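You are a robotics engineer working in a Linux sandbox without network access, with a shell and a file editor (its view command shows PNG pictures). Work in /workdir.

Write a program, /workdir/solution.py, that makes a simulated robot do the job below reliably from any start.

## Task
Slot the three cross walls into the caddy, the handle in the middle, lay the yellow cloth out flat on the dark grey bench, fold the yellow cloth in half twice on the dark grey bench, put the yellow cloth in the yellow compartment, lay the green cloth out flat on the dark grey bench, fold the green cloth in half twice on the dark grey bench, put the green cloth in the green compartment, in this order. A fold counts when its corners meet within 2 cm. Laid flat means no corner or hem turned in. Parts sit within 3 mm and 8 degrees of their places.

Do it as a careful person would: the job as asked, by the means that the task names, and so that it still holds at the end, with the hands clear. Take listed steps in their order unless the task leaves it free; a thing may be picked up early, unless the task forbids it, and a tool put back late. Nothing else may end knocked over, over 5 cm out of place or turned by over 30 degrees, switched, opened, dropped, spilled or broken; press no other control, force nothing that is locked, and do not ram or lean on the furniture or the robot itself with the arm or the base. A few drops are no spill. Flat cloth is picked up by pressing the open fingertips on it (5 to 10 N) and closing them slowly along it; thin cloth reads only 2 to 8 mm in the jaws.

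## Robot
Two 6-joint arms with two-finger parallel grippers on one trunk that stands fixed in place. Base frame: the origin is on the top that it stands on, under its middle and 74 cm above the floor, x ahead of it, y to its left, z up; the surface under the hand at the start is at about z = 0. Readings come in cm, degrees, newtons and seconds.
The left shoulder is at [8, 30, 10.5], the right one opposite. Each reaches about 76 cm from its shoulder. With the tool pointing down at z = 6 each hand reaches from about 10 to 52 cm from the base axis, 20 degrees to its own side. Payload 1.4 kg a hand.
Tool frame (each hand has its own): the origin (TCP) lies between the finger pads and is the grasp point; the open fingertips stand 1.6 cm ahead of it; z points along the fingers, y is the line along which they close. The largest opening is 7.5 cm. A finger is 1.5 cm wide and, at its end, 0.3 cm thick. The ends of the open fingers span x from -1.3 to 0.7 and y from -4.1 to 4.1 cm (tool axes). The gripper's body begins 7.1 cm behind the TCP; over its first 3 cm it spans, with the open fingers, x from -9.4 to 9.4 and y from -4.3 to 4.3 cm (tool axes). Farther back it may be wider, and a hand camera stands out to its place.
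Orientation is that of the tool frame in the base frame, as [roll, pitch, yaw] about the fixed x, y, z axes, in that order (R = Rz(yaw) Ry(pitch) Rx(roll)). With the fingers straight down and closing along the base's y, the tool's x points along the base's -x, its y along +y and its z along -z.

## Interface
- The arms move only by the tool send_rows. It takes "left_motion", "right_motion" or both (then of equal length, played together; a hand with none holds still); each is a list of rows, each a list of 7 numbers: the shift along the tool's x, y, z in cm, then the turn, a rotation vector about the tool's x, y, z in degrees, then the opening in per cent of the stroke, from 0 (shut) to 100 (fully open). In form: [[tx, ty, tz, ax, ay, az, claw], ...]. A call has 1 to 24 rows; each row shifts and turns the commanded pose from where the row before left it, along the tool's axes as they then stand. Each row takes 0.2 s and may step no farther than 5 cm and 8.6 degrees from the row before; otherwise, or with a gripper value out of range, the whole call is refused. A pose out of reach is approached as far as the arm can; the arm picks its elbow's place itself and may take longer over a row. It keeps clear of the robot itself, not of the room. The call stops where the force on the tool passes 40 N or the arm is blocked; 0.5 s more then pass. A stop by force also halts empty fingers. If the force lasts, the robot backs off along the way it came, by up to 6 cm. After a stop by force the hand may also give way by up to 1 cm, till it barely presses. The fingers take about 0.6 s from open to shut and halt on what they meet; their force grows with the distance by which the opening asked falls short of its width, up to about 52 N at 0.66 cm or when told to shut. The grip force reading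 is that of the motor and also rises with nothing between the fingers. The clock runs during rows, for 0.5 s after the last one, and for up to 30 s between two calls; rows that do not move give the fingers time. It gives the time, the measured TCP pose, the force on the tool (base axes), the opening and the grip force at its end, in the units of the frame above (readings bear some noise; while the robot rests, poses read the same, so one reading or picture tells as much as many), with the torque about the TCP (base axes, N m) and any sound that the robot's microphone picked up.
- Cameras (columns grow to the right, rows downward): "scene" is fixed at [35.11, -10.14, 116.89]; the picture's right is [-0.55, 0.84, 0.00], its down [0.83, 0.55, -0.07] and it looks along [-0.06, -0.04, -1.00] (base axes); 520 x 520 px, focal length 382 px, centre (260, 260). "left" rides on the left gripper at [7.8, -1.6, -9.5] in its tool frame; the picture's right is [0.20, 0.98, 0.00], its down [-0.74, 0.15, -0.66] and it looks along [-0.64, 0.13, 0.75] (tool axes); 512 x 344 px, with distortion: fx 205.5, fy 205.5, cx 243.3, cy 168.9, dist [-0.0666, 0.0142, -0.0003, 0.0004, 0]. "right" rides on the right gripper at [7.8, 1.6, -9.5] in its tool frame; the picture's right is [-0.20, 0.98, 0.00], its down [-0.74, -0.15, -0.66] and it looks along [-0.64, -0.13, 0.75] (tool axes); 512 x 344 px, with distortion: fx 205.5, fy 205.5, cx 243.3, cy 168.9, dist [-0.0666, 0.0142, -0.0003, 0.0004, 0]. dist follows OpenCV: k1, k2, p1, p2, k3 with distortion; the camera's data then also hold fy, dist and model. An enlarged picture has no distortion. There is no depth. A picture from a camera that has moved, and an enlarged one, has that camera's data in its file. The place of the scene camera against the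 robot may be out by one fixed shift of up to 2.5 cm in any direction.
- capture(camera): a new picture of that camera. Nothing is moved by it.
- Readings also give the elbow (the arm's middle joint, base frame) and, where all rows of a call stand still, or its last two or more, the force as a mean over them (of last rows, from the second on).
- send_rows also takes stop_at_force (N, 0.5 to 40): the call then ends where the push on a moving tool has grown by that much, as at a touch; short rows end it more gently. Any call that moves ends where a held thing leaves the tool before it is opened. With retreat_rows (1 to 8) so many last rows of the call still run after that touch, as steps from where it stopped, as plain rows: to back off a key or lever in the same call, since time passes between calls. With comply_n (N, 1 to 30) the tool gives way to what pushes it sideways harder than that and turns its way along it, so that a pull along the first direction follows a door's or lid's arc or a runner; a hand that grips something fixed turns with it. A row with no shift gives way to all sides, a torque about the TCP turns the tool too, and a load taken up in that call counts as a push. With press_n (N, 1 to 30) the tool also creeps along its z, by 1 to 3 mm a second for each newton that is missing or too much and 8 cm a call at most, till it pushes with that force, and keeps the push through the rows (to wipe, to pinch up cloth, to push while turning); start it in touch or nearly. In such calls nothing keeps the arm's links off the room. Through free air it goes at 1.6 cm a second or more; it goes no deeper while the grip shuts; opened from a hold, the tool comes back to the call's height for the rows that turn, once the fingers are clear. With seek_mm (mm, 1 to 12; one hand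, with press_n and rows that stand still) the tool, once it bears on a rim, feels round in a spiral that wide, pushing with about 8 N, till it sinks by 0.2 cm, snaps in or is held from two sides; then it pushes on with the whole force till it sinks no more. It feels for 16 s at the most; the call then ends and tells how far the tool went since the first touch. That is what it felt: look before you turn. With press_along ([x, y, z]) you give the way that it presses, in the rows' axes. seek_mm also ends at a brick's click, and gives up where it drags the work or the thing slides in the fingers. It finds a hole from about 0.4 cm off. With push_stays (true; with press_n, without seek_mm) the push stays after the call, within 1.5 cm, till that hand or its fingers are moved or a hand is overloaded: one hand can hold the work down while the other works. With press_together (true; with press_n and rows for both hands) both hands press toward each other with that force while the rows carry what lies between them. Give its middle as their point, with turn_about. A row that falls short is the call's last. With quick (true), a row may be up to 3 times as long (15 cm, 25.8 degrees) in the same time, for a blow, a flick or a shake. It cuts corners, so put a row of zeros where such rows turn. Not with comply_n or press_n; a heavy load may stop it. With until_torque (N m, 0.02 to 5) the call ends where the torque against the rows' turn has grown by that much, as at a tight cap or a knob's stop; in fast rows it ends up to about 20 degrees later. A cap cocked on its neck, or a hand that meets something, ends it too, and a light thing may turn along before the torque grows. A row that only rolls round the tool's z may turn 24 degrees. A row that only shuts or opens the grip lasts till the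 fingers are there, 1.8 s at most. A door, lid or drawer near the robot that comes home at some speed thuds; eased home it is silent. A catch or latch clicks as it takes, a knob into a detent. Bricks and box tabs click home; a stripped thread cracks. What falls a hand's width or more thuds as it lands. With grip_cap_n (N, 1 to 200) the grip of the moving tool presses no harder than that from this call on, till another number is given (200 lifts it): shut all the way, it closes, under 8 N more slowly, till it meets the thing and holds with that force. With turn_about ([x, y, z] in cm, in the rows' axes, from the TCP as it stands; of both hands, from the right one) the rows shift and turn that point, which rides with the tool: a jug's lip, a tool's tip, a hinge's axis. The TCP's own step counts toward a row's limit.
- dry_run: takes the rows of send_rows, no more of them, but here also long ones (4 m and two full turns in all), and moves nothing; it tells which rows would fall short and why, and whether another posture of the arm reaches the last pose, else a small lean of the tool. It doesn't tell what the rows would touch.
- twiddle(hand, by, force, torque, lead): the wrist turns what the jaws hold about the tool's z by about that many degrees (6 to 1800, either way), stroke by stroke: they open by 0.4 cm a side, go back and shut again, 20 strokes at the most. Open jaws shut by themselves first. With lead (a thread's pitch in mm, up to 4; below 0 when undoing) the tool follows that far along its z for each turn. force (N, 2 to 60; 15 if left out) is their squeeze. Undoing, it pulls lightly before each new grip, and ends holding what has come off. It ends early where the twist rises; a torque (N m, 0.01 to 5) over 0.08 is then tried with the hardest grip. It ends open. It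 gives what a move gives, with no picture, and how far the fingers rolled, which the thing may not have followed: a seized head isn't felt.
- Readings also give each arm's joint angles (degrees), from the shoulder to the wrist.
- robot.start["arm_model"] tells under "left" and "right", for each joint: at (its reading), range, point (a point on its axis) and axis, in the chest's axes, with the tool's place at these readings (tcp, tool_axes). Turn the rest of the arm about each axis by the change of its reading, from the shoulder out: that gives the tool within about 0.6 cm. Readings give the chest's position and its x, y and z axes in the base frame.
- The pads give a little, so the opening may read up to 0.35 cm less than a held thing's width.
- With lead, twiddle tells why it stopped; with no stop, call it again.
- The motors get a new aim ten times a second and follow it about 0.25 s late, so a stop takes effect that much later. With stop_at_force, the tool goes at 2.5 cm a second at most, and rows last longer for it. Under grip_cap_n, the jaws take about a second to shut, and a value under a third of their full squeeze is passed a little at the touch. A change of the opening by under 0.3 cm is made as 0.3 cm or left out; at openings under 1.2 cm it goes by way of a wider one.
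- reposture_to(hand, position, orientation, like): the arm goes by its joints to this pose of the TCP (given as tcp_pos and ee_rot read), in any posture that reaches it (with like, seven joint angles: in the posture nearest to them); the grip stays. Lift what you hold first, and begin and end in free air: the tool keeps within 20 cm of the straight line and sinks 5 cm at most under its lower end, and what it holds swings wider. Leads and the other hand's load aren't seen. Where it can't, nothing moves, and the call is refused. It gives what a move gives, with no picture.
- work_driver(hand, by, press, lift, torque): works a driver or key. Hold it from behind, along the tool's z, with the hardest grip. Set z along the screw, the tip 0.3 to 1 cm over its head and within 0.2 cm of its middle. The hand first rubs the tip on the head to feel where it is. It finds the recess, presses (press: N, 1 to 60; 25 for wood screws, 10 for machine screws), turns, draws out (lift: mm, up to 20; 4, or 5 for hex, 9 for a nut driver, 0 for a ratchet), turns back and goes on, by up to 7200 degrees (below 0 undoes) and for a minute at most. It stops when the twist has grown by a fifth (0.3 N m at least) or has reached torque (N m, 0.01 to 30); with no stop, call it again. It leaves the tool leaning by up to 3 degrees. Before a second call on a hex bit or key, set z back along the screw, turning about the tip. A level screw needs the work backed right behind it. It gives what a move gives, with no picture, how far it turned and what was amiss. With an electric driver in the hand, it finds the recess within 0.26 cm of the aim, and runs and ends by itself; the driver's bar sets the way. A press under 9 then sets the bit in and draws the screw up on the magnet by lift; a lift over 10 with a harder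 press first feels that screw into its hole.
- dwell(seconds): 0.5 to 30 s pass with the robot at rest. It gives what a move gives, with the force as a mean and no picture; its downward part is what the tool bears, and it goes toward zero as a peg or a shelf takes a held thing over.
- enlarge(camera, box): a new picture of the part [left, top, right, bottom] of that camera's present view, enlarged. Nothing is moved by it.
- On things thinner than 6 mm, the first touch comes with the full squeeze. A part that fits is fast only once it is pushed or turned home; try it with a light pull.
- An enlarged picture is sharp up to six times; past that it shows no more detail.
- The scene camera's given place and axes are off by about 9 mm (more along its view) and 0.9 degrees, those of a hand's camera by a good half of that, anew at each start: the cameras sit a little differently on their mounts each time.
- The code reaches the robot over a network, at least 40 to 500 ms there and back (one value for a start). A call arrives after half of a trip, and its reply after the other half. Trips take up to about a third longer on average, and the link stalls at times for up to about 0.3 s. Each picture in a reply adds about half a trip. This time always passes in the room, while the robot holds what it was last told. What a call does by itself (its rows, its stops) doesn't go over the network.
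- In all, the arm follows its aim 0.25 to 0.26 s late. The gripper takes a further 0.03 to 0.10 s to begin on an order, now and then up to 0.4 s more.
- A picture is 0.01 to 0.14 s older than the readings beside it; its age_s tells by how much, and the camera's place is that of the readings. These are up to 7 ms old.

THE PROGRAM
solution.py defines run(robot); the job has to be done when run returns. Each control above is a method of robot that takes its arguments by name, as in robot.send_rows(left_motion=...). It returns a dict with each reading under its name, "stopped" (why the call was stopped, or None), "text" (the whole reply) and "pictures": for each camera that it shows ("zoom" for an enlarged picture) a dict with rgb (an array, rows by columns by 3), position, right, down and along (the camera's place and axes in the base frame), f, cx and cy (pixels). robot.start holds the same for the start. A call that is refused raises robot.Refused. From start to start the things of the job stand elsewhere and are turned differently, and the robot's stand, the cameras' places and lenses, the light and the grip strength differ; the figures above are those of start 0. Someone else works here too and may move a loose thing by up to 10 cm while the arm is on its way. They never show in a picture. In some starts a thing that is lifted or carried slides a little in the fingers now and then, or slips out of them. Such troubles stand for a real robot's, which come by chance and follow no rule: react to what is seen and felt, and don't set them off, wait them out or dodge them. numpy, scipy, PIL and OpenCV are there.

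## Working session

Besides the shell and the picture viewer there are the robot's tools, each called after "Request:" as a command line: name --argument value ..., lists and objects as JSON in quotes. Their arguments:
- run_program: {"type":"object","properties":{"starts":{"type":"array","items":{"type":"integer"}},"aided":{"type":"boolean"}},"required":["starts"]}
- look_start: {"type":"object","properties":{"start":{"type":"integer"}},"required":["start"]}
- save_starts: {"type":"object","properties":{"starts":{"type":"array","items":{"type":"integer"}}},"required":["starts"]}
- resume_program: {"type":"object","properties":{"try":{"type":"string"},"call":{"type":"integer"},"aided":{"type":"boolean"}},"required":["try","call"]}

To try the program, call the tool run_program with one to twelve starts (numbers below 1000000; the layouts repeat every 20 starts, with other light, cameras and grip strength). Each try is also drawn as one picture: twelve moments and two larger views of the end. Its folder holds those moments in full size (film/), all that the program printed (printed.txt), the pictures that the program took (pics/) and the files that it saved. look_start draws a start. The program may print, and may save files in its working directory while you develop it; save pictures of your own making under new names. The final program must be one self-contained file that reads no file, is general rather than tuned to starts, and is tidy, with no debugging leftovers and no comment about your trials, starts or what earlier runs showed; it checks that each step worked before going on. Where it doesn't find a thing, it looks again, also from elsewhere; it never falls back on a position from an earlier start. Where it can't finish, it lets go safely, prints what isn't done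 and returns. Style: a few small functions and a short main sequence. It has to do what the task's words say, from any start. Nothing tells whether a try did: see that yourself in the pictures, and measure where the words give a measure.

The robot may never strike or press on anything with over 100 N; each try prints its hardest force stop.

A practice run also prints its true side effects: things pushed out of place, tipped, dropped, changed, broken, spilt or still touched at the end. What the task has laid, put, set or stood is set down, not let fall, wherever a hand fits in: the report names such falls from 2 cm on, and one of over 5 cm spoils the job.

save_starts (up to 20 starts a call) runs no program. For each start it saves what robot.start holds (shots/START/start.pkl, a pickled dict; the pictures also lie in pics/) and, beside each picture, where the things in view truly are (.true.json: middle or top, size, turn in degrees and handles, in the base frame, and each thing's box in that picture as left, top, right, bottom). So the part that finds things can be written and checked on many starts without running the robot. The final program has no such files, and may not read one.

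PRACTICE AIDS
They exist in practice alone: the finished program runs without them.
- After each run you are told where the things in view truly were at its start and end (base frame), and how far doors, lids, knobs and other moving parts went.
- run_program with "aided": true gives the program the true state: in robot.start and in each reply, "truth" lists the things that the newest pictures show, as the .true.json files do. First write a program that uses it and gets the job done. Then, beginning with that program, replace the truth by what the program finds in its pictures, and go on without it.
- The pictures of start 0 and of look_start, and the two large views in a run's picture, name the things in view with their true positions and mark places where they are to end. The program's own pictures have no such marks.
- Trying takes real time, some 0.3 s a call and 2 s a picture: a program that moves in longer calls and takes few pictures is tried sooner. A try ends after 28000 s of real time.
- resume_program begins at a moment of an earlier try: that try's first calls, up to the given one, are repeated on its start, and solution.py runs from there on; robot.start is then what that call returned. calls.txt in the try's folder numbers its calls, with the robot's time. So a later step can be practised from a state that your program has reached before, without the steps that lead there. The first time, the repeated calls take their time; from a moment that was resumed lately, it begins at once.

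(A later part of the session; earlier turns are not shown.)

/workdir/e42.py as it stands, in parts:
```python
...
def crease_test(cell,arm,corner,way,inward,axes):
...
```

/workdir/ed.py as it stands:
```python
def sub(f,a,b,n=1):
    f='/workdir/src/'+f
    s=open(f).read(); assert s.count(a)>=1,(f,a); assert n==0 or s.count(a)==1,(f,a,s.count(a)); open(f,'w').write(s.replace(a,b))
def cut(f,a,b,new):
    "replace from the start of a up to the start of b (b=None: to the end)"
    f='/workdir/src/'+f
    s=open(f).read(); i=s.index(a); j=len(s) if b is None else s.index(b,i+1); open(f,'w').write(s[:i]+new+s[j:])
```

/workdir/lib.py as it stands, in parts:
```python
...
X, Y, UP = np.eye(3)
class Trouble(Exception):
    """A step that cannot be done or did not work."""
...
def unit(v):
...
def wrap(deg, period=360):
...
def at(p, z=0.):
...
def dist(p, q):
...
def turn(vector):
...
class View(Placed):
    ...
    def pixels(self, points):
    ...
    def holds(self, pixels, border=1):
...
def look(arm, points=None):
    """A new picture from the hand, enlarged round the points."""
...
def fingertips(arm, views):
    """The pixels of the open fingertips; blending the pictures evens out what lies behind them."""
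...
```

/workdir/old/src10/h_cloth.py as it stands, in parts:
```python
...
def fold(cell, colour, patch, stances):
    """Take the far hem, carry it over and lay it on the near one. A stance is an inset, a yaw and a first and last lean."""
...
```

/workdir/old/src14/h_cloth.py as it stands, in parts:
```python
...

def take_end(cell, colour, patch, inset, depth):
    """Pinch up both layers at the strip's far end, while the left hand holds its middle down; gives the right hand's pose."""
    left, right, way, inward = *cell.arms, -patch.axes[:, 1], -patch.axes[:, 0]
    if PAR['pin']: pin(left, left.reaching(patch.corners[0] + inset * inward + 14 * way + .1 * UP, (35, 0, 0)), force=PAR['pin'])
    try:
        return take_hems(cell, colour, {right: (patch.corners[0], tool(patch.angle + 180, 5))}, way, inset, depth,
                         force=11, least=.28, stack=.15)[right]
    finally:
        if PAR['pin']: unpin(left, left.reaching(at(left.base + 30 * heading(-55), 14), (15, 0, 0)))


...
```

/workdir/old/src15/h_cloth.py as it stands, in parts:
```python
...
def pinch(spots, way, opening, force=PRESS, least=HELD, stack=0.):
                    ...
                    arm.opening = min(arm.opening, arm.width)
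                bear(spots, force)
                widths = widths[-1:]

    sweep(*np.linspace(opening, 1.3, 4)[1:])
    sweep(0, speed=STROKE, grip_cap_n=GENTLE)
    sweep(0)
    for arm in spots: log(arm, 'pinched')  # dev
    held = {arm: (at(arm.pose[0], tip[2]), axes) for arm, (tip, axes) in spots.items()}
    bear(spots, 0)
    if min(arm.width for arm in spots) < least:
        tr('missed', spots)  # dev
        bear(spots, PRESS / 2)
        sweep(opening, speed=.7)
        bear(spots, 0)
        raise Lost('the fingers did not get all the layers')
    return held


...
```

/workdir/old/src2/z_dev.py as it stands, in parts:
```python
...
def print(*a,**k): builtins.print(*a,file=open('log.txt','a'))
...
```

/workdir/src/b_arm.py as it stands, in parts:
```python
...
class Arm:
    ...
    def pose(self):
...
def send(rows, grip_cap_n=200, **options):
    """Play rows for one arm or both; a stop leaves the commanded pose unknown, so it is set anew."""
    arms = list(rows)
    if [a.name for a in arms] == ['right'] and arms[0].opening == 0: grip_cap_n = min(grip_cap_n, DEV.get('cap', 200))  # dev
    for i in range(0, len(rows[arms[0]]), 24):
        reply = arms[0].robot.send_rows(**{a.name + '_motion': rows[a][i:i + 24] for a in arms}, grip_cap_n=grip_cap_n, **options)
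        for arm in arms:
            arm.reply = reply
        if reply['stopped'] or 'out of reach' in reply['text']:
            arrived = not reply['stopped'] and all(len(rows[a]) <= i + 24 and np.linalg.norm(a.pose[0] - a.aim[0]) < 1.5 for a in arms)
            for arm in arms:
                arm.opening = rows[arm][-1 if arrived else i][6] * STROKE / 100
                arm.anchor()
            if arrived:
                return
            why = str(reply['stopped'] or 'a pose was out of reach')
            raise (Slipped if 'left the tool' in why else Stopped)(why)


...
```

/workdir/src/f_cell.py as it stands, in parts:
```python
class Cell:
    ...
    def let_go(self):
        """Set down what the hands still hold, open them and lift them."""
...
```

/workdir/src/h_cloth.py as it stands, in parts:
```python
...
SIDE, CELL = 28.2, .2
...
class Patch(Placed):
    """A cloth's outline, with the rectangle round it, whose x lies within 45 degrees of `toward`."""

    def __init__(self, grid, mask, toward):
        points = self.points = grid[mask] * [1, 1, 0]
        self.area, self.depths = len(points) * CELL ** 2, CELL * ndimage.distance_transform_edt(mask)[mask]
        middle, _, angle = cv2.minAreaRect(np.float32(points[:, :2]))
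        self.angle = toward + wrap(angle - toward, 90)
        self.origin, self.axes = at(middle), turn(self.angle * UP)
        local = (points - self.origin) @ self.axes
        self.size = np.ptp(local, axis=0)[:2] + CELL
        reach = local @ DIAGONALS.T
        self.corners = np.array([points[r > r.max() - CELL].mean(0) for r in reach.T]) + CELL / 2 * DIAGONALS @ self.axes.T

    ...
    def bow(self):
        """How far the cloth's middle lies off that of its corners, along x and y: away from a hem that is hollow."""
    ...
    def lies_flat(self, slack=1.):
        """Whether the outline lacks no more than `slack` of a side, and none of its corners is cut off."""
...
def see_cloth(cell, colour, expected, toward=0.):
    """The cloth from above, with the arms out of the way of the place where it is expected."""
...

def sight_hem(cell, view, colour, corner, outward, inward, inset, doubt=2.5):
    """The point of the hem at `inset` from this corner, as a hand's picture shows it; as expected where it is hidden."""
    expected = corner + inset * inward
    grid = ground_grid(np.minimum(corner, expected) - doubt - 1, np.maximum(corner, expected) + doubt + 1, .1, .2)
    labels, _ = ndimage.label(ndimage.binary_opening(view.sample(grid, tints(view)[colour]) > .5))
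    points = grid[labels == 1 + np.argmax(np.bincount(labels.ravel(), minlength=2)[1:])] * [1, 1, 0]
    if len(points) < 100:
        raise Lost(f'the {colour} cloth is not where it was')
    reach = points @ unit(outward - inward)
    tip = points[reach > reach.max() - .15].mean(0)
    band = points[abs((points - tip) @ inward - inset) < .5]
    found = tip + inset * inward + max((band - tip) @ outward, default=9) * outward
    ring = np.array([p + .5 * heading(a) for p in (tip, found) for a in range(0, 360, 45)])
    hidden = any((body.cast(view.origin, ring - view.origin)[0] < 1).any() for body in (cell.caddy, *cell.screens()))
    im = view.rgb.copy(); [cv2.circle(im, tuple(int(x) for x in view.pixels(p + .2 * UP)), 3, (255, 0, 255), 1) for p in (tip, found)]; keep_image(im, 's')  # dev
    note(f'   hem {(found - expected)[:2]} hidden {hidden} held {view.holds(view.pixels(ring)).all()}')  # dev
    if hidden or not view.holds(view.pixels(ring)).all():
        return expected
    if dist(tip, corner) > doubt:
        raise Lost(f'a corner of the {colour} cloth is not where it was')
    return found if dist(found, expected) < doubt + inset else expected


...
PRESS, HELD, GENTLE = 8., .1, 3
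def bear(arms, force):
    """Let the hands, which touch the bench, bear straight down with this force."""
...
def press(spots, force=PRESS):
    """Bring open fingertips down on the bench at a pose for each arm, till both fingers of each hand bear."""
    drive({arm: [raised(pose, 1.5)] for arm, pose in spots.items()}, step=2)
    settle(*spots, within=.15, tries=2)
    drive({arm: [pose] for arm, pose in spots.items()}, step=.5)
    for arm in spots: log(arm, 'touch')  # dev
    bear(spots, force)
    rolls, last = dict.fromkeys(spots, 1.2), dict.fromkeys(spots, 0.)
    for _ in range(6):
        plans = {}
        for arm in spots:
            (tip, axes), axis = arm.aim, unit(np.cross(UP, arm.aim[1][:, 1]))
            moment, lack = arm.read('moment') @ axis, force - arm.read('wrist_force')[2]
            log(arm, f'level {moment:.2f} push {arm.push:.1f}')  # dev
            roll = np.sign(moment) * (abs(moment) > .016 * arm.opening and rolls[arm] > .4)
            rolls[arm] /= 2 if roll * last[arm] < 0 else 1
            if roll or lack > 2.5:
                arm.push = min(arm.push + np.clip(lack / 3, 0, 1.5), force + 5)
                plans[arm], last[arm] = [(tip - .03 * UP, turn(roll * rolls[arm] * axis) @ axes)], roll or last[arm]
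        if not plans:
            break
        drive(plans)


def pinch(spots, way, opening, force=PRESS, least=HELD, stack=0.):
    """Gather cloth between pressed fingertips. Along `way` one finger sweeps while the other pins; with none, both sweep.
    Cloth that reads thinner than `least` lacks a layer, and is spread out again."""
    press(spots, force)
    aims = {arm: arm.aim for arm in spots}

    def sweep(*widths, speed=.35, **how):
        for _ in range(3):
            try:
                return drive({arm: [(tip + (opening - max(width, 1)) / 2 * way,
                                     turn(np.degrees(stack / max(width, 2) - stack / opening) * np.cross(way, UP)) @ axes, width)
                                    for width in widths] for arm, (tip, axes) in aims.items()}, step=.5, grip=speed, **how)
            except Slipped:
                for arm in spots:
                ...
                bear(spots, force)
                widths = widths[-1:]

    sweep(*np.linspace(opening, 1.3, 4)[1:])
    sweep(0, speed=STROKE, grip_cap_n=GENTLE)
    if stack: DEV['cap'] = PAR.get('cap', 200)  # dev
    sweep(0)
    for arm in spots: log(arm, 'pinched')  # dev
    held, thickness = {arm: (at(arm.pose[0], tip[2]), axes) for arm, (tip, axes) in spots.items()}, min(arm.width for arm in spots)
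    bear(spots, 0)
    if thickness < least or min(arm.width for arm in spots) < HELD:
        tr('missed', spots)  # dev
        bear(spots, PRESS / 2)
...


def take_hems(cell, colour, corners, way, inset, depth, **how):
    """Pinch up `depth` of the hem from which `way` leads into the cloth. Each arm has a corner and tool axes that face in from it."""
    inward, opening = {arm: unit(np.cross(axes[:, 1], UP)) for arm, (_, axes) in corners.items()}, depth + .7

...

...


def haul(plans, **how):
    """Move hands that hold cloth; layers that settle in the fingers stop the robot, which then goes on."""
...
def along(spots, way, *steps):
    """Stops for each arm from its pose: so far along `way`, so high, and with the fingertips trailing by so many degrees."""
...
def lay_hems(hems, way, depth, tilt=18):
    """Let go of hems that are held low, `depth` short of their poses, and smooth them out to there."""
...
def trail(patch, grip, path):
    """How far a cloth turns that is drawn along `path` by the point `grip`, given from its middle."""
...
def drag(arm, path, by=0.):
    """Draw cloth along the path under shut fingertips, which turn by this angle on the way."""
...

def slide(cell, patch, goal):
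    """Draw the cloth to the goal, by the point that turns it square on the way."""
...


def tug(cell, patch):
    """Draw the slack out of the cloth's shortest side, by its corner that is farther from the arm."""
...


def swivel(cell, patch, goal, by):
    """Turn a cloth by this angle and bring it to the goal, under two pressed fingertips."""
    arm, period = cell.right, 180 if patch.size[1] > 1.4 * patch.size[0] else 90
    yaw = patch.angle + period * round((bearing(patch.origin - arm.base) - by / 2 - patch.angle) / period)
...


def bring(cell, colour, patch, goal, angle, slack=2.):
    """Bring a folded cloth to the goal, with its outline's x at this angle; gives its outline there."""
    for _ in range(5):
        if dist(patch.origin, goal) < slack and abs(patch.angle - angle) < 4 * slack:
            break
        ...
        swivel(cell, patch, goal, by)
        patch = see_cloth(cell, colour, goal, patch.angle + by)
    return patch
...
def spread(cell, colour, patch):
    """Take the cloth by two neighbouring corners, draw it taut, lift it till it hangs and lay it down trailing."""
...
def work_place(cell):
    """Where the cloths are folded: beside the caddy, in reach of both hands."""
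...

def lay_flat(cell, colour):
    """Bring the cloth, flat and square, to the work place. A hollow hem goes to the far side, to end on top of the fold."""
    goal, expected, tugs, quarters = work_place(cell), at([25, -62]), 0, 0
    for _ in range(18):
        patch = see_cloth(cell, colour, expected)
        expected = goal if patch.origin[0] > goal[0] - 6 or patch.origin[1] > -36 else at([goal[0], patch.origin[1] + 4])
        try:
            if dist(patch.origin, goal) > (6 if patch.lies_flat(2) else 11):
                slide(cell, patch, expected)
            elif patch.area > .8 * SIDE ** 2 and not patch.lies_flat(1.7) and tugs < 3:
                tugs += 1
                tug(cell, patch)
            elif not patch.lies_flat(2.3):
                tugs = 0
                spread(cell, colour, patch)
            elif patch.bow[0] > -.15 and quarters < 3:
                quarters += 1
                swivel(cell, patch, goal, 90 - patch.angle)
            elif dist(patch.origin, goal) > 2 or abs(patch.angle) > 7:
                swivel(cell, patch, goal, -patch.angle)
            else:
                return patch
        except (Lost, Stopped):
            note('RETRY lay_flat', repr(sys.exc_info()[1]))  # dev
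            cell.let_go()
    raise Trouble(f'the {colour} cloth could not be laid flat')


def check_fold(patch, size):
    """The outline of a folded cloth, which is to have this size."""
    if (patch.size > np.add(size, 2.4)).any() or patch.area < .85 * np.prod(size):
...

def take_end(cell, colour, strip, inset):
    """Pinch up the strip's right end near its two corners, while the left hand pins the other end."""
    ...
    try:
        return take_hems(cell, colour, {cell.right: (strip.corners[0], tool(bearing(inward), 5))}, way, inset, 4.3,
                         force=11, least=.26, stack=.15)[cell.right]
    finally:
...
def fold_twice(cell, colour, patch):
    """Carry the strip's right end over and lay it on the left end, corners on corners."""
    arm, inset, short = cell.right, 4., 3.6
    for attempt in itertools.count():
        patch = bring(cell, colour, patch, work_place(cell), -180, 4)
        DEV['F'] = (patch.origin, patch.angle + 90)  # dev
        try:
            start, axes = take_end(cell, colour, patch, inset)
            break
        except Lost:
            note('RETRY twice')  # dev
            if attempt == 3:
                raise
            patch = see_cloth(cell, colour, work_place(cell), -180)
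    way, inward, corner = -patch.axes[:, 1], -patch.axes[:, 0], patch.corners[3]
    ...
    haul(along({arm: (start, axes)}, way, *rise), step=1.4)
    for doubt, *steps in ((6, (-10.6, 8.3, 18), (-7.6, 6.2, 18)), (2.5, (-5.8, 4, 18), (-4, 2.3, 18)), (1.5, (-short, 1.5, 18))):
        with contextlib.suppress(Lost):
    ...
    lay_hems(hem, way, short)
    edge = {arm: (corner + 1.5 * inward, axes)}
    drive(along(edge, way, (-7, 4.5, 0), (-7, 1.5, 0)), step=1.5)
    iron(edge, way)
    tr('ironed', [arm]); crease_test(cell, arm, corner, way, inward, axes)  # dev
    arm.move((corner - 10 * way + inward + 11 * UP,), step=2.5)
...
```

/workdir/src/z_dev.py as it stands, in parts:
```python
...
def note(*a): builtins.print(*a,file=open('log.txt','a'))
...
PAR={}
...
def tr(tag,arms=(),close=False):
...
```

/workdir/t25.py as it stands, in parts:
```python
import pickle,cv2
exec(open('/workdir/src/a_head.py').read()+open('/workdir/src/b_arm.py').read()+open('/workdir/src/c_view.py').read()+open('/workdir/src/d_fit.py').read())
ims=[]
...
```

```bash
cd /workdir; python3 - <<'E'
import glob,json,numpy as np,collections
np.set_printoptions(precision=1,suppress=True,linewidth=220,sign=' ')
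for f in sorted(glob.glob('runs/0[5-7]*_start*/rec.jsonl')):
    R=[json.loads(l) for l in open(f)]
    for i,x in enumerate(R):
        p=x.get('par') or {}
        if x['tag']=='pinched' and x.get('stage')=='twice' and min(p.get('depth',9),p.get('deep',9))<4:
            nx=R[i+1] if i+1<len(R) else x
            print(f[5:17],x['colour'][0],p,x['w'],nx['tag'],np.sort(np.array(nx['P'])[:,2]),np.sort(np.array(nx['P'])[:,0]))
E
sed -n '/## green call/,$p' runs/079_start133/log.txt | grep -v "^  level\|^  touch\|hem \|span" | cut -c1-200 | head -50
```

```text
061_start21/ y {'hands': 1, 'inset': 2.3, 'low': 1.5, 'sweep': 1.5, 'beyond': [0.5, 0.5], 'aside': 0, 'spread': 0.3, 'tilt': 18, 'flat': 1, 'shift': 1, 'depth': 3.4} [2.96, 0.22] mid [ 0.1  0.1  0.1  9. ] [-14.2 -13.5   1.   13.7]
061_start22/ y {'hands': 1, 'inset': 3.6, 'low': 1.5, 'sweep': 1.5, 'beyond': [0.5, 0.5], 'aside': 0, 'spread': 0.3, 'tilt': 18, 'flat': 1, 'shift': 1, 'depth': 3.4} [2.98, 0.26] mid [ 0.1  0.1  4.7  8.2] [-13.9 -13.6  -0.6   0.1]
061_start23/ y {'hands': 1, 'inset': 2.3, 'low': 1.5, 'sweep': 1.5, 'beyond': [0.5, 0.5], 'aside': 0, 'spread': 0.3, 'tilt': 18, 'flat': 1, 'shift': 1, 'depth': 3.4} [3.02, 0.17] mid [ 0.1  0.1  0.1  9.1] [-14.2 -13.    0.1  12.1]
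061_start23/ g {'hands': 1, 'inset': 3.6, 'low': 1.5, 'sweep': 1.5, 'beyond': [0.5, 0.5], 'aside': 0, 'spread': 0.3, 'tilt': 18, 'flat': 1, 'shift': 1, 'depth': 3.4} [3.02, 0.36] mid [ 0.1  0.1  8.9  9.2] [-13.6 -13.4   1.2   1.6]
061_start25/ g {'hands': 1, 'inset': 2.3, 'low': 1.5, 'sweep': 1.5, 'beyond': [0.5, 0.5], 'aside': 0, 'spread': 0.3, 'tilt': 18, 'flat': 1, 'shift': 1, 'depth': 3.4} [2.97, 0.17] mid [  0.1   0.1   0.1  10. ] [-12.9 -12.8   0.9  13.9]
061_start27/ y {'hands': 1, 'inset': 3.6, 'low': 1.5, 'sweep': 1.5, 'beyond': [0.5, 0.5], 'aside': 0, 'spread': 0.3, 'tilt': 18, 'flat': 1, 'shift': 1, 'depth': 3.4} [3.01, 0.18] mid [  0.1   0.1   1.6  11.6] [-13.3 -12.8  -0.1  13.6]
061_start29/ y {'hands': 1, 'inset': 3.6, 'low': 1.5, 'sweep': 1.5, 'beyond': [0.5, 0.5], 'aside': 0, 'spread': 0.3, 'tilt': 18, 'flat': 1, 'shift': 1, 'depth': 3.4} [2.98, 0.26] mid [  0.1   0.1   8.7  11.9] [-15.2 -14.4  -0.4   0.2]
061_start31/ g {'hands': 1, 'inset': 2.3, 'low': 1.5, 'sweep': 1.5, 'beyond': [0.5, 0.5], 'aside': 0, 'spread': 0.3, 'tilt': 18, 'flat': 1, 'shift': 1, 'depth': 3.4} [2.97, 0.2] mid [ 0.1  0.2  9.1  9.8] [-13.  -12.6   1.    1. ]
061_start35/ y {'hands': 1, 'inset': 2.3, 'low': 1.5, 'sweep': 1.5, 'beyond': [0.5, 0.5], 'aside': 0, 'spread': 0.3, 'tilt': 18, 'flat': 1, 'shift': 1, 'depth': 3.4} [3.01, 0.16] mid [ 0.1  0.1  0.2  9.3] [-12.6 -12.5   1.3  14.4]
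061_start35/ g {'hands': 1, 'inset': 3.6, 'low': 1.5, 'sweep': 1.5, 'beyond': [0.5, 0.5], 'aside': 0, 'spread': 0.3, 'tilt': 18, 'flat': 1, 'shift': 1, 'depth': 3.4} [3.04, 0.21] mid [  0.1   0.2   8.7  12.2] [-12.9 -12.7   0.7   1.4]
## green call 270 t=492.1
PAR flat {}
  see green at [ 19.13 -62.2 ] 8.5 size [19.64 21.85] area 324 sides [16.85 18.79 21.44 14.15] fill [0.28 0.29 0.26 0.32] TRUE open 0.45 top 4.2 d [14.3 17.6 18.8 22.1 25.  26.3] corners [ 13.6 -74.9 
 slide [ 19.13 -62.2    0.  ] -> [ 32.5 -58.2   0. ] by -9 cost -4 path [ 25.   -59.    38.78 -55.91]
  see green at [ 27.78 -62.24] -10.2 size [27.52 24.41] area 577 sides [19.81 26.68 22.74 24.76] fill [0.29 0.31 0.26 0.36] TRUE open 0.79 top 3.2 d [20.  23.  25.3 27.4 31.4 36.3] corners [ 12.7 -71.
 slide [ 27.78 -62.24   0.  ] -> [ 32.5  -25.01   0.  ] by 10 cost -5 path [ 30.   -55.    33.41 -17.49]
  see green at [ 32.12 -27.73] -1.7 size [28.   28.45] area 728 sides [27.38 27.05 26.23 23.86] fill [0.3  0.31 0.39 0.29] TRUE open 1.0 top 1.0 d [26.9 27.5 27.8 27.8 38.4 39.4] corners [ 18.4 -42.1 
 spread [ 45.6 -14.6   0. ] [ 44.8 -41.8   0. ] angle -2
  swivelled 2 r t=555.3 c=300 real=876 tip=[ 30.97 -23.71   0.13] d=[ 1.05 -0.39  0.15] dR=[ 0.  -2.3  0.5] F=[ 3.5 -1.8  8.6] w=7.44
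  see green at [ 31.31 -24.05] -0.5 size [27.98 27.9 ] area 719 sides [26.33 27.16 26.48 24.72] fill [0.29 0.31 0.38 0.27] TRUE open 0.99 top 1.3 d [26.7 26.8 27.7 27.8 38.1 39. ] corners [ 17.5 -38.7
 spread [ 45.  -11.8   0. ] [ 43.4 -38.    0. ] angle -3
   before   w [4.17 4.05] d [26.7 26.8 27.7 27.8 38.1 39. ] P [-25.5 -15.2   0.2] [  1.3 -14.6   0.1] [ 2.3 12.1  0.1] [-25.4  12.6   0.1]
  pinched l t=589.7 c=323 real=920 tip=[ 42.51 -13.57   0.34] d=[0.51 0.09 0.12] dR=[ 0.2 -1.   0.7] F=[ 4.4 -3.2  9.3] w=0.24
  pinched r t=589.7 c=323 real=920 tip=[ 41.84 -36.39   0.33] d=[ 1.01 -0.44  0.18] dR=[-1.  -2.2  0.7] F=[ 3.5 -0.5  8.4] w=0.18
   pinched  w [0.24 0.18] d [24.3 24.4 25.5 28.2 35.3 37.1] P [-24.8 -15.4   0.2] [ -0.6 -13.3   0.9] [-0.  12.2  0.1] [-24.4  12.8   0.1]
   hung     w [0.24 0.18] d [23.6 25.6 25.8 27.6 36.1 36.4] P [ 10.4 -14.1   5. ] [  9.2 -12.2  30.7] [ 9.3 13.3 29. ] [10.5 13.5  5.4]
   down     w [0.24 0.18] d [24.  24.2 25.5 28.  34.9 37. ] P [  4.5 -14.3   0.1] [-19.2 -11.9   2.5] [-19.7  13.6   1.8] [ 4.4 13.7  0.1]
   ironed   w [2.94 2.97] d [26.9 27.  27.5 28.  38.1 39.3] P [  4.5 -14.3   0.1] [-22.4 -13.5   0.1] [-23.2  13.5   0.8] [ 4.3 13.7  0.1]
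  see green at [ 33.2 -23.2] 0.0 size [27.8 28.6] area 738 sides [27.57 26.7  26.75 26.36] fill [0.32 0.28 0.3  0.27] TRUE open 0.99 top 1.0 d [26.9 27.  27.5 28.  38.1 39.3] corners [ 47.5 -37.7   0.
 tug [ 46.8  -37.35   0.  ]
  see green at [ 35.24 -24.25] 0.5 size [28.31 28.31] area 740 sides [27.45 26.82 26.68 26.75] fill [0.32 0.25 0.29 0.28] TRUE open 1.0 top 1.0 d [26.9 27.3 27.5 28.1 38.3 39.4] corners [ 50.  -38.4  
 tug [ 21.3 -11.7   0. ]
  see green at [ 34.1 -22.8] 0.0 size [28.  28.6] area 740 sides [27.4  26.9  27.11 26.3 ] fill [0.29 0.27 0.3  0.28] TRUE open 1.0 top 1.0 d [27.  27.2 27.6 28.  38.3 39.4] corners [ 48.4 -37.3   0.1
 spread [47.2 -9.4  0. ] [ 47.8 -36.6   0. ] angle 1
   before   w [4.14 4.08] d [27.  27.2 27.6 28.  38.3 39.4] P [  5.4 -13.8   0.1] [-21.6 -13.4   0.1] [-22.6  13.8   0.8] [ 5.  14.2  0.1]
  pinched l t=693.8 c=385 real=1089 tip=[ 44.88 -11.7    0.36] d=[ 0.53 -0.03  0.15] dR=[-0.3 -1.4  0.5] F=[ 5.1 -3.1  8.2] w=0.21
  pinched r t=693.8 c=385 real=1089 tip=[ 45.7  -35.65   0.32] d=[ 0.86 -0.2   0.17] dR=[-0.6 -1.7  0.8] F=[ 4.5 -0.3  8.1] w=0.21
   pinched  w [0.21 0.18] d [23.5 23.8 25.3 27.1 34.  36.5] P [  3.3 -13.1   0.5] [-20.5 -13.1   0.1] [-21.2  14.    0.8] [ 2.2 12.2  0.2]
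   hung     w [0.21 0.18] d [23.7 23.8 24.9 26.9 34.  36.1] P [  9.9 -12.9  30.6] [ 11.8 -12.9   7. ] [ 8.6 13.8  6.3] [ 8.9 12.  30. ]
   down     w [0.21 0.18] d [18.9 20.7 24.8 27.6 32.1 33.4] P [-19.4 -12.6   2.1] [ -0.6 -13.5   0.8] [ 0.8 14.   0.1] [-19.8  12.2   1.6]
   ironed   w [3.03 2.97] d [18.7 18.8 26.3 27.7 31.4 34.3] P [-19.6 -13.5   1.8] [ -0.8 -13.6   0.8] [ 0.9 14.   0.1] [-17.8  12.7   0.9]
  see green at [ 32.51 -22.92] -1.3 size [22.79 28.39] area 588 sides [27.28 21.15 26.67 19.38] fill [0.27 0.37 0.33 0.32] TRUE open 0.81 top 2.5 d [18.7 18.8 26.3 27.7 31.4 34.3] corners [ 23.4 -36.9
 spread [43.2 -9.6  0. ] [ 42.  -36.6   0. ] angle -3
   before   w [3.93 4.05] d [18.7 18.8 26.3 27.7 31.4 34.3] P [-19.6 -13.5   1.8] [ -0.8 -13.6   0.8] [ 0.9 14.   0.1] [-17.8  12.7   0.9]
  pinched l t=763.8 c=430 real=1247 tip=[ 41.33 -11.79   0.39] d=[0.71 0.11 0.15] dR=[ 0.1 -1.6  0.8] F=[ 2.8 -1.4  7.8] w=0.18
  pinched r t=763.8 c=430 real=1247 tip=[ 40.12 -35.02   0.32] d=[ 0.82 -0.36  0.16] dR=[-0.6 -1.5  0.4] F=[ 3.2 -0.8  8.3] w=0.18
   pinched  w [0.18 0.18] d [15.1 16.7 26.  26.4 29.2 32.1] P [-19.  -13.4   2.7] [ -2.3 -12.6   2. ] [-1.3 13.3  0.1] [-16.4  12.8   0.8]
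   hung     w [0.18 0.18] d [22.6 25.9 26.4 26.4 35.4 36.2] P [  8.6 -14.5   5.3] [  8.5 -12.9  31.7] [ 8.9 12.9 29. ] [ 8.3 11.9  6.4]
   down     w [0.18 0.18] d [20.5 22.1 25.3 26.9 32.4 34.9] P [  2.  -14.2   0.1] [-19.7 -12.2   3.6] [-19.7  13.    1.9] [ 0.7 12.7  0.1]
   ironed   w [2.97 3.  ] d [21.5 22.9 26.2 27.  32.5 36.6] P [  1.9 -14.2   0.1] [-19.4 -12.7   2.4] [-22.1  13.4   1.7] [ 0.7 12.8  0.1]
  see green at [ 32.21 -23.48] 2.3 size [24.87 28.97] area 650 sides [26.8  23.55 26.61 23.35] fill [0.36 0.3  0.29 0.3 ] TRUE open 0.89 top 2.3 d [21.5 23.  26.2 27.  32.5 36.7] corners [ 44.9 -37.6 
 spread [ 43.2 -10.8   0. ] [ 44.2 -37.4   0. ] angle 2
   before   w [4.17 4.02] d [21.5 23.  26.2 27.  32.5 36.7] P [  1.9 -14.2   0.1] [-19.4 -12.7   2.3] [-22.2  13.4   1.7] [ 0.7 12.8  0.1]
  pinched l t=833.2 c=475 real=1365 tip=[ 39.33 -12.99   0.43] d=[ 0.75 -0.    0.16] dR=[-0.3 -2.2  0.7] F=[ 4.7 -3.5  6. ] w=0.24
  pinched r t=833.2 c=475 real=1365 tip=[ 42.63 -36.15   0.33] d=[ 1.   -0.38  0.17] dR=[-1.1 -2.   1. ] F=[3.  0.  7.8] w=0.18
   pinched  w [0.21 0.18] d [18.  19.7 26.2 28.2 30.4 35.5] P [  0.4 -14.7   1. ] [-19.  -11.9   2.3] [-20.1  14.3   1.6] [-2.1 13.4  0.3]
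   hung     w [0.21 0.18] d [20.7 26.6 27.1 28.1 33.9 37.8] P [  9.2 -13.8  31. ] [10.9 -7.9  4.6] [ 5.4 17.6 10.3] [ 9.9 14.3 30.2]
   down     w [0.21 0.18] d [15.2 26.1 26.9 27.5 31.6 35.7] P [-19.7 -13.3   3.1] [ 5.3 -6.1  1.5] [-4.4 18.9  0.1] [-18.8  14.2   2.3]
   ironed   w [3.03 2.97] d [22.5 26.9 26.9 27.1 36.2 36.6] P [-20.5 -14.2   0.1] [ 5.2 -5.6  1.5] [-5.2 19.1  0.1] [-26.4  12.    2.4]
  see green at [ 31.22 -19.96] 16.8 size [27.73 28.57] area 694 sides [25.42 23.85 26.35 27.13] fill [0.33 0.35 0.29 0.3 ] TRUE open 0.96 top 2.4 d [22.5 26.9 26.9 27.1 36.2 36.6] corners [ 22.5 -37.6
```

```bash
cd /workdir; for f in runs/080_start*/log.txt; do echo -n "${f:14:3} "; grep -h "^   done" $f | sed 's/.*d \[\([^]]*\)\].*/[\1]/' | tr -s ' ' | tr '\n' ' '; echo; done; for s in 152 153; do sed -n '/## green call/,$p' runs/080_start$s/log.txt | grep "see\|done\|pinched  w\|down  \|slide\|tug" | cut -c1-210; done
```

```text
144 [ 0.3 0.6 27.9 28. 28.1 28.2] [0.9 1.6 2. 2.1 2.6 3.4] [0.5 1.4 1.5 1.6 1.6 2.4] [ 0.5 0.8 28. 28. 28.2 28.2] [0.9 1.1 1.6 1.7 2.5 3.2] [0.3 1. 1.3 1.8 1.8 2.2] 
145 [ 0.6 0.9 27.8 27.9 28.1 28.2] [1.1 1.9 2.1 2.8 3. 3.1] [0.5 2.3 2.4 2.8 3.3 3.6] [ 0.5 0.6 27.7 27.8 27.9 28.1] [0.6 1.3 1.4 1.7 1.8 2. ] [0.2 1.6 2. 2.1 2.8 3. ] 
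146 [ 0.4 0.7 27.8 28.1 28.2 28.4] [0.4 1.3 1.5 1.7 1.9 2. ] [0.1 1.4 1.5 1.5 1.6 1.6] [ 0.4 0.6 28. 28. 28.1 28.2] [0.4 1.2 1.4 1.4 1.9 2.1] [0.2 1.1 1.2 1.3 1.8 1.8] 
147 [ 0.4 1. 27.9 28. 28.1 28.2] [0.3 1.4 1.5 1.6 2.3 2.5] [0.1 1.1 1.2 2. 2.1 2.1] [ 0.3 0.5 27.9 28. 28.1 28.2] [0.6 0.9 1.3 1.4 1.5 1.6] [0.4 1.1 1.2 1.3 1.4 1.4] 
148 [ 0.6 1. 27.9 28. 28.1 28.1] [0.4 1.4 1.5 1.5 1.7 2. ] [0.4 1.5 1.5 1.6 1.6 1.9] [0.1 0.9 1.1 1.3 1.4 1.4] [ 0.5 1. 27.9 28.1 28.1 28.2] [0.5 0.9 1.7 1.9 2.4 2.7] [0.1 1.1 1.2 1.3 2. 2. ] 
149 [ 0.5 0.7 27.8 27.9 28.1 28.2] [0.5 1.5 1.6 1.8 1.9 2. ] [0.7 1.9 2. 2.1 3. 3.2] [ 0.4 0.6 27.7 27.9 28.1 28.2] [0.4 1.1 1.1 1.4 1.5 1.7] [0.3 1. 1.1 1.2 1.3 1.5] 
150 [ 0.6 0.7 27.9 28. 28.1 28.1] [0.5 1.4 1.4 1.8 2. 2.3] [0.2 1. 1.2 1.3 1.4 1.5] [ 0.4 0.6 28. 28. 28.1 28.1] [1. 1.5 1.8 2.2 2.4 3.1] [0.4 1.2 1.3 1.4 1.6 1.8] 
151 [ 0.4 0.8 27.8 27.8 28.2 28.3] [0.4 1.9 2.3 2.5 2.7 3. ] [0.5 1.9 2.1 2.2 2.8 2.9] [ 0.5 0.5 27.8 27.9 28.1 28.2] [0.5 0.8 1.3 1.4 1.6 1.7] [0.1 1.3 2.2 2.2 2.6 2.6] 
152 
153 [ 0.6 2.3 27.9 28. 28.1 28.2] [0.5 1.2 1.2 2.2 2.3 2.8] [0.2 1.2 1.3 2.1 2.3 2.7] [ 0.9 0.9 27.4 28. 28.2 28.7] [1. 1.8 2.2 2.9 3.4 3.9] [1. 2.3 2.3 2.8 3.7 4.3] [0.6 2.2 2.6 2.6 3.1 4.7] 
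160 
163 [ 0.2 1. 27.8 27.9 28.2 28.3] [0.9 2.1 2.3 2.3 2.8 3.5] [0.1 1.5 1.5 1.6 2. 2. ] 
  see green at [ 18.88 -62.19] 6.0 size [19.79 21.79] area 325 sides [16.62 19.   21.28 14.08] fill [0.31 0.31 0.28 0.32] TRUE open 0.45 top 4.2 d [14.3 17.3 19.  22.  24.9 26.2] corners [ 12.4 -74.7   0.2] [ 2
 slide [ 18.88 -62.19   0.  ] -> [ 32.5  -58.19   0.  ] by -6 cost -4 path [ 24.   -60.    37.82 -56.55]
  see green at [ 28.34 -61.39] -21.6 size [26.34 28.09] area 585 sides [19.58 20.04 27.41 26.17] fill [0.33 0.31 0.28 0.38] TRUE open 0.8 top 2.4 d [19.6 19.7 27.2 28.2 30.6 35.4] corners [ 11.4 -70.4   0.2] [ 
 slide [ 28.34 -61.39   0.  ] -> [ 32.5  -26.19   0.  ] by 22 cost -3 path [ 32.   -54.    33.19 -17.97]
  see green at [ 31.71 -28.88] -11.9 size [27.86 28.92] area 738 sides [27.02 27.09 27.32 26.62] fill [0.31 0.3  0.27 0.3 ] TRUE open 1.0 top 0.9 d [27.2 27.4 27.7 27.9 38.6 39.3] corners [ 15.1 -40.3   0.2] [ 
 tug [ 41.58 -44.97   0.  ]
  see green at [ 33.01 -29.97] -10.5 size [28.16 28.82] area 747 sides [27.63 26.68 27.4  27.42] fill [0.29 0.29 0.27 0.26] TRUE open 1.0 top 0.8 d [27.1 27.8 27.8 28.1 38.9 39.5] corners [ 16.5 -41.8   0.3] [ 
  see green at [ 32.63 -26.84] -9.0 size [28.04 28.64] area 735 sides [26.44 26.94 27.53 26.88] fill [0.29 0.31 0.27 0.31] TRUE open 1.0 top 1.1 d [27.  27.4 27.4 28.  38.6 39.1] corners [ 16.5 -39.    0.2] [ 4
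 tug [ 47.96 -16.02   0.  ]
  see green at [ 33.88 -25.69] -9.7 size [28.23 28.95] area 753 sides [27.69 27.37 27.33 27.07] fill [0.28 0.3  0.26 0.29] TRUE open 1.0 top 0.5 d [27.6 27.7 27.8 28.2 38.9 39.8] corners [ 17.5 -37.7   0.2] [ 4
  see green at [ 33.58 -25.95] -6.1 size [27.82 28.9 ] area 735 sides [26.85 26.65 27.31 27.22] fill [0.3  0.3  0.26 0.29] TRUE open 1.0 top 0.9 d [27.1 27.5 27.6 27.7 38.5 39.2] corners [ 18.2 -38.9   0.3] [ 4
 tug [ 47.96 -13.81   0.  ]
  see green at [ 35.2 -25. ] -7.8 size [28.29 28.96] area 755 sides [27.77 27.2  27.33 27.25] fill [0.3  0.32 0.26 0.27] TRUE open 1.0 top 0.5 d [27.6 27.7 27.8 28.1 38.8 39.9] corners [ 19.2 -37.5   0.2] [ 46.
  see green at [ 34.57 -26.13] -8.7 size [27.98 29.11] area 747 sides [27.21 26.88 27.6  27.13] fill [0.3  0.28 0.27 0.3 ] TRUE open 1.0 top 0.7 d [27.3 27.7 27.8 28.1 38.7 39.7] corners [ 18.5 -38.6   0.2] [ 4
  see green at [ 33.84 -26.44] -7.3 size [28.14 28.99] area 743 sides [26.91 26.91 27.48 27.41] fill [0.3  0.3  0.25 0.29] TRUE open 1.0 top 0.8 d [27.3 27.6 27.7 27.9 38.7 39.4] corners [ 18.1 -39.2   0.2] [ 4
  see green at [ 33.35 -26.48] -5.2 size [27.78 28.97] area 734 sides [26.62 26.53 27.39 27.18] fill [0.3  0.32 0.26 0.3 ] TRUE open 0.99 top 1.1 d [27.  27.1 27.8 27.8 38.5 39.1] corners [ 18.2 -39.8   0.3] [ 
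   pinched  w [0.22 0.2 ] d [23.6 23.6 28.1 28.3 36.3 37.3] P [11.9 14.8  0.3] [-11.7  14.1   0.1] [-11.5 -14.2   0.1] [ 12.1 -13.3   0.1]
  see green at [ 33.51 -26.72] 175.5 size [14.31 29.07] area 383 sides [28.   13.55 27.51 13.07] fill [0.27 0.29 0.32 0.33] TRUE open 0.54 top 1.5 d [ 0.9  0.9 27.4 28.  28.2 28.7] corners [ 25.4 -40.8   0.3] [
   done     w [3.01 2.99] d [ 0.9  0.9 27.4 28.  28.2 28.7] P [ 6.6 14.9  0.3] [ 6.2 14.2  0.1] [  6.3 -13.8   0.1] [  7.  -13.2   0.2]
   pinched  w [0.   0.37] d [ 1.   1.3 24.6 25.3 25.7 26.4] P [12.5 -6.4  0.7] [11.3 -5.9  0.8] [-13.9  -6.2   0.1] [-13.2  -7.    0.2]
   down     w [0.  0.2] d [1.  1.  3.4 3.8 4.2 4.7] P [-9.7 -5.6  2.4] [-10.7  -5.3   2.1] [-13.8  -6.2   0.1] [-13.   -6.9   0.2]
  see green at [ 34.15 -18.96] -95.8 size [16.6  14.32] area 202 sides [13.69 13.38 11.47 15.97] fill [0.3  0.3  0.31 0.31] TRUE open 0.29 top 3.7 d [1.  1.8 2.2 2.9 3.4 3.9] corners [ 30.2 -10.2   0.1] [ 29.8 
   done     w [0.   2.99] d [1.  1.8 2.2 2.9 3.4 3.9] P [-16.2  -4.6   0.1] [-12.9  -4.8   0.7] [-13.8  -6.2   0.1] [-13.   -6.9   0.2]
  see green at [ 31.13 -25.25] 7.9 size [16.69 14.25] area 203 sides [13.57 13.37 11.35 16.07] fill [0.33 0.3  0.3  0.32] TRUE open 0.29 top 3.6 d [1.1 1.8 2.2 2.9 3.4 3.9] corners [ 23.6 -31.4   0.1] [ 26.9 -3
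  see green at [ 30.6  -25.98] 72.8 size [16.64 14.31] area 203 sides [13.65 13.47 11.47 16.29] fill [0.32 0.29 0.29 0.29] TRUE open 0.29 top 3.0 d [1.  2.4 2.8 2.8 3.8 5.3] corners [ 33.1 -35.5   0.1] [ 35.4 -
  see green at [ 30.15 -25.89] 88.8 size [16.65 14.09] area 202 sides [13.47 13.26 11.55 16.29] fill [0.33 0.3  0.29 0.3 ] TRUE open 0.28 top 3.1 d [1.1 2.2 2.7 2.8 3.9 5.2] corners [ 35.3 -34.4   0.1] [ 36.1 -
   pinched  w [0.   7.48] d [1.  2.3 2.3 2.8 3.7 4.3] P [-6.4 -4.8  0.1] [-2.1 -4.8  0.4] [-4.  -6.2  0.1] [-3.3 -6.9  0.2]
   done     w [3.01 7.48] d [1.  2.3 2.3 2.8 3.7 4.3] P [-6.4 -4.8  0.1] [-2.1 -4.8  0.4] [-4.  -6.2  0.1] [-3.3 -6.9  0.2]
   pinched  w [0.18 7.48] d [1.1 2.2 2.7 2.8 3.3 4.4] P [-6.1 -5.1  0.1] [-1.7 -5.   0.4] [-4.3 -6.3  0.1] [-3.5 -7.1  0.2]
   done     w [1.85 7.48] d [0.6 2.2 2.6 2.6 3.1 4.7] P [-9.2 -4.5  2. ] [-5.2 -6.7  0.9] [-8.2 -5.9  0.6] [-7.8 -6.3  0.7]
```

```bash
cd /workdir; cp -r src old/src17; PYTHONPATH=. python3 - <<'E'
from ed import *
f='h_cloth.py'
sub(f,'''    """A cloth's outline, with the rectangle round it, whose x lies within 45 degrees of `toward`."""''',
'''    """A cloth's outline, with the rectangle round it. Its x lies as near to `toward` as it can, and across a strip."""''')
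sub(f,'''        middle, _, angle = cv2.minAreaRect(np.float32(points[:, :2]))
        self.angle = toward + wrap(angle - toward, 90)
''','''        middle, size, angle = cv2.minAreaRect(np.float32(points[:, :2]))
        self.strip = max(size) > 1.5 * min(size)
        self.angle = toward + wrap(angle + 90 * (size[0] > size[1]) - toward, 180 if self.strip else 90)
''')
sub(f,'''def sight_hem(cell, view, colour, corner, outward, inward, inset, doubt=2.5):
    """The point of the hem at `inset` from this corner, as a hand's picture shows it; as expected where it is hidden."""
''','''def sight_hem(cell, view, colour, corner, outward, inward, inset, doubt=3.5, whole=True):
    """The point of the hem at `inset` from this corner, as a hand's picture shows it.
    It is taken as expected where it is hidden or, if it has to be seen `whole`, at the picture's edge."""
''')
sub(f,"    if hidden or not view.holds(view.pixels(ring)).all():","    if hidden or whole and not view.holds(view.pixels(ring)).all():")
sub(f,'''def pinch(spots, way, opening, force=PRESS, least=HELD, stack=0.):
    """Gather cloth between pressed fingertips. Along `way` one finger sweeps while the other pins; with none, both sweep.
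    Cloth that reads thinner than `least` lacks a layer, and is spread out again."""''',
'''def pinch(spots, way, opening, force=PRESS, widths=(HELD, 2), stack=0.):
    """Gather cloth between pressed fingertips. Along `way` one finger sweeps while the other pins; with none, both sweep.
    Cloth that reads outside `widths` lacks a layer or has bunched, and is spread out again."""''')
sub(f,'''    def sweep(*widths, speed=.35, **how):''','''    def sweep(*stages, speed=.35, **how):''')
sub(f,'''                                    for width in widths] for arm''','''                                    for width in stages] for arm''')
sub(f,'''                widths = widths[-1:]''','''                stages = stages[-1:]''')
sub(f,'''    if stack: DEV['cap'] = PAR.get('cap', 200)  # dev
''','')
sub(f,'''    held, thickness = {arm: (at(arm.pose[0], tip[2]), axes) for arm, (tip, axes) in spots.items()}, min(arm.width for arm in spots)
    bear(spots, 0)
    if thickness < least or min(arm.width for arm in spots) < HELD:
''','''    held = {arm: (at(arm.pose[0], tip[2]), axes) for arm, (tip, axes) in spots.items()}
    taken = all(widths[0] <= arm.width <= widths[1] for arm in spots)
    bear(spots, 0)
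    if not taken or min(arm.width for arm in spots) < HELD:
''')
cut(f,'def slide(cell, patch, goal):','def tug(','''def slide(cell, patch, goal, by):
    """Draw the cloth to the goal, by a point that leads and turns it by this angle on the way."""
    way, by, found = unit(goal - patch.origin), np.clip(by, -55, 55), []
    inner = patch.points[patch.depths > min(3, .7 * patch.depths.max())]
    for grip in np.unique(inner.round(), axis=0) - patch.origin:
        path = np.linspace(patch.origin + grip, goal + turn(by * UP) @ grip, 10)
        if all(19 < dist(p, cell.right.base) < 58 for p in path):
            found.append((abs(trail(patch, grip, path) - by) - grip @ way + 20 * max(3 - grip @ way, 0), len(found), path))
    if not found:
        raise Trouble('the cloth is out of reach')
    note(f' slide {patch.origin} -> {goal} by {by:.0f} cost {min(found)[0]:.0f} path {min(found)[2][[0, -1], :2].ravel()}')  # dev
    drag(cell.right, min(found)[2], by)


''')
sub(f,"    arm, period = cell.right, 180 if patch.size[1] > 1.4 * patch.size[0] else 90","    arm, period = cell.right, 180 if patch.strip else 90")
sub(f,'''    for _ in range(5):
        if dist(patch.origin, goal) < slack''','''    for _ in range(6):
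        if dist(patch.origin, goal) < slack''')
sub(f,"patch = see_cloth(cell, colour, goal, patch.angle + by)","patch = see_cloth(cell, colour, goal, patch.angle + .8 * by)")
cut(f,'def lay_flat(','def check_fold(','''def lay_flat(cell, colour):
    """Bring the cloth, flat and square, to the work place. A hollow hem goes to the far side, to end on top of the fold."""
    goal, expected, toward, tugs = work_place(cell), at([25, -62]), 0., 0
    for _ in range(18):
        patch = see_cloth(cell, colour, expected, toward)
        expected, toward, off = goal, 0., dist(patch.origin, goal)
        by = 90 * (patch.bow[0] > 0) * np.sign(patch.bow[1]) - patch.angle
        try:
            if off > 11:
                if patch.origin[0] < goal[0] - 9 and patch.origin[1] < -36:
                    expected = at([goal[0], patch.origin[1] + 4])
                slide(cell, patch, expected, -patch.angle)
            elif patch.area > .8 * SIDE ** 2 and not patch.lies_flat(1.5) and tugs < 4:
                tugs += 1
                tug(cell, patch)
            elif not patch.lies_flat(2.3):
                tugs = 0
                spread(cell, colour, patch)
            elif off > 3 or abs(by) > 9:
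                expected, toward, tugs = goal - 28 * Y, -by / 2, 0
                slide(cell, patch, expected, by / 2)
            else:
                return patch
        except (Lost, Stopped):
            note('RETRY lay_flat', repr(sys.exc_info()[1]))  # dev
            cell.let_go()
    raise Trouble(f'the {colour} cloth could not be laid flat')


''')
sub(f,'''def take_end(cell, colour, strip, inset):''','''def take_end(cell, colour, strip, inset, depth):''')
sub(f,'''way, inset, 4.3,
                         force=11, least=.26, stack=.15)''','''way, inset, depth,
                         force=11, widths=(.26, .95), stack=.15)''')
sub(f,'''    arm, inset, short = cell.right, 4., 3.6
    for attempt in itertools.count():
        patch = bring(cell, colour, patch, work_place(cell), -180, 4)
''','''    arm, inset, depth = cell.right, 4., 4.3
    for attempt in itertools.count():
        patch = bring(cell, colour, patch, work_place(cell), -180, 3)
''')
sub(f,'''take_end(cell, colour, patch, inset)
            break
        except Lost:
            note('RETRY twice')  # dev
            if attempt == 3:
                raise
''','''take_end(cell, colour, patch, inset, depth)
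            break
        except (Lost, Stopped):
            note('RETRY twice', repr(sys.exc_info()[1]))  # dev
            if attempt == 3:
                raise
            cell.let_go()
''')
cut(f,"    for doubt, *steps in ((6,","    edge = {arm:",'''    sideways = 1
    for doubt, *steps in ((6, (-11, 8.3, 18), (-8.1, 6.2, 18)), (2.5, (-6.4, 4, 18), (-4.7, 2.3, 18)), (1.5, (-depth, 1.5, 18))):
        with contextlib.suppress(Lost):
            shift = sight_hem(cell, look(arm), colour, corner, way, inward, .3, doubt, whole=False) - .3 * inward - corner
            corner = corner + (shift if arm.aim[0][2] > 4 else shift @ way * way)  # low down, the fold no longer rolls sideways
        tr(f'sight{doubt}')  # dev
        hem = {arm: (corner + (inset + .15) * inward, axes)}
        haul(along(hem, way, *steps), step=1.2)
    tr('down', [arm])  # dev
    lay_hems(hem, way, depth)
''')
sub(f,"    sideways = 1\n","")
sub(f,"; crease_test(cell, arm, corner, way, inward, axes)  # dev","  # dev")
sub('b_arm.py','''    if [a.name for a in arms] == ['right'] and arms[0].opening == 0: grip_cap_n = min(grip_cap_n, DEV.get('cap', 200))  # dev
''','')
E
grep -n "def fold_twice" -A42 src/h_cloth.py; cat e3[0-9].py | grep -n "resume" | head; cat mk.sh
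```

```text
427:def fold_twice(cell, colour, patch):
428-    """Carry the strip's right end over and lay it on the left end, corners on corners."""
429-    arm, inset, depth = cell.right, 4., 4.3
430-    for attempt in itertools.count():
431-        patch = bring(cell, colour, patch, work_place(cell), -180, 3)
432-        DEV['F'] = (patch.origin, patch.angle + 90)  # dev
433-        try:
434-            start, axes = take_end(cell, colour, patch, inset, depth)
435-            break
436-        except (Lost, Stopped):
437-            note('RETRY twice', repr(sys.exc_info()[1]))  # dev
438-            if attempt == 3:
439-                raise
440-            cell.let_go()
441-            patch = see_cloth(cell, colour, work_place(cell), -180)
442-    way, inward, corner = -patch.axes[:, 1], -patch.axes[:, 0], patch.corners[3]
443-    run = dist(start, corner + inset * inward) - 4.9
444-    rise = [(run * (1 - np.cos(np.pi * part)) / 2, .42 * run * np.sin(np.pi * part), 18 * part) for part in (.14, .28, .4, .5)]
445-    haul(along({arm: (start, axes)}, way, *rise), step=1.4)
446-    for doubt, *steps in ((6, (-11, 8.3, 18), (-8.1, 6.2, 18)), (2.5, (-6.4, 4, 18), (-4.7, 2.3, 18)), (1.5, (-depth, 1.5, 18))):
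447-        with contextlib.suppress(Lost):
448-            shift = sight_hem(cell, look(arm), colour, corner, way, inward, .3, doubt, whole=False) - .3 * inward - corner
449-            corner = corner + (shift if arm.aim[0][2] > 4 else shift @ way * way)  # low down, the fold no longer rolls sideways
450-        tr(f'sight{doubt}')  # dev
451-        hem = {arm: (corner + (inset + .15) * inward, axes)}
452-        haul(along(hem, way, *steps), step=1.2)
453-    tr('down', [arm])  # dev
454-    lay_hems(hem, way, depth)
455-    edge = {arm: (corner + 1.5 * inward, axes)}
456-    drive(along(edge, way, (-7, 4.5, 0), (-7, 1.5, 0)), step=1.5)
457-    iron(edge, way)
458-    tr('ironed', [arm])  # dev
459-    arm.move((corner - 10 * way + inward + 11 * UP,), step=2.5)
460-    packet = see_cloth(cell, colour, patch.origin + 7 * way, bearing(-way))
461-    tr('done')  # dev
462-    return check_fold(packet, (SIDE / 2, SIDE / 2))
463-
464-
465-def blade(yaw, lean):
466-    """Tool axes with the fingers leaning toward `yaw`, one above the other."""
467-    return tool(yaw, lean) @ turn(-90 * UP)
468-
469-
82:    cell,ex,run_,name=resume(robot,[f'{i:03d}' for i in range(62,200)])
108:    cell,ex,run_,name=resume(robot,[f'{i:03d}' for i in range(62,200)])
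167:    cell,ex,run_,name=resume(robot,[f'{i:03d}' for i in range(62,200)])
cd /workdir; cat src/[a-y]_*.py src/z_dev.py $1 > solution.py
```

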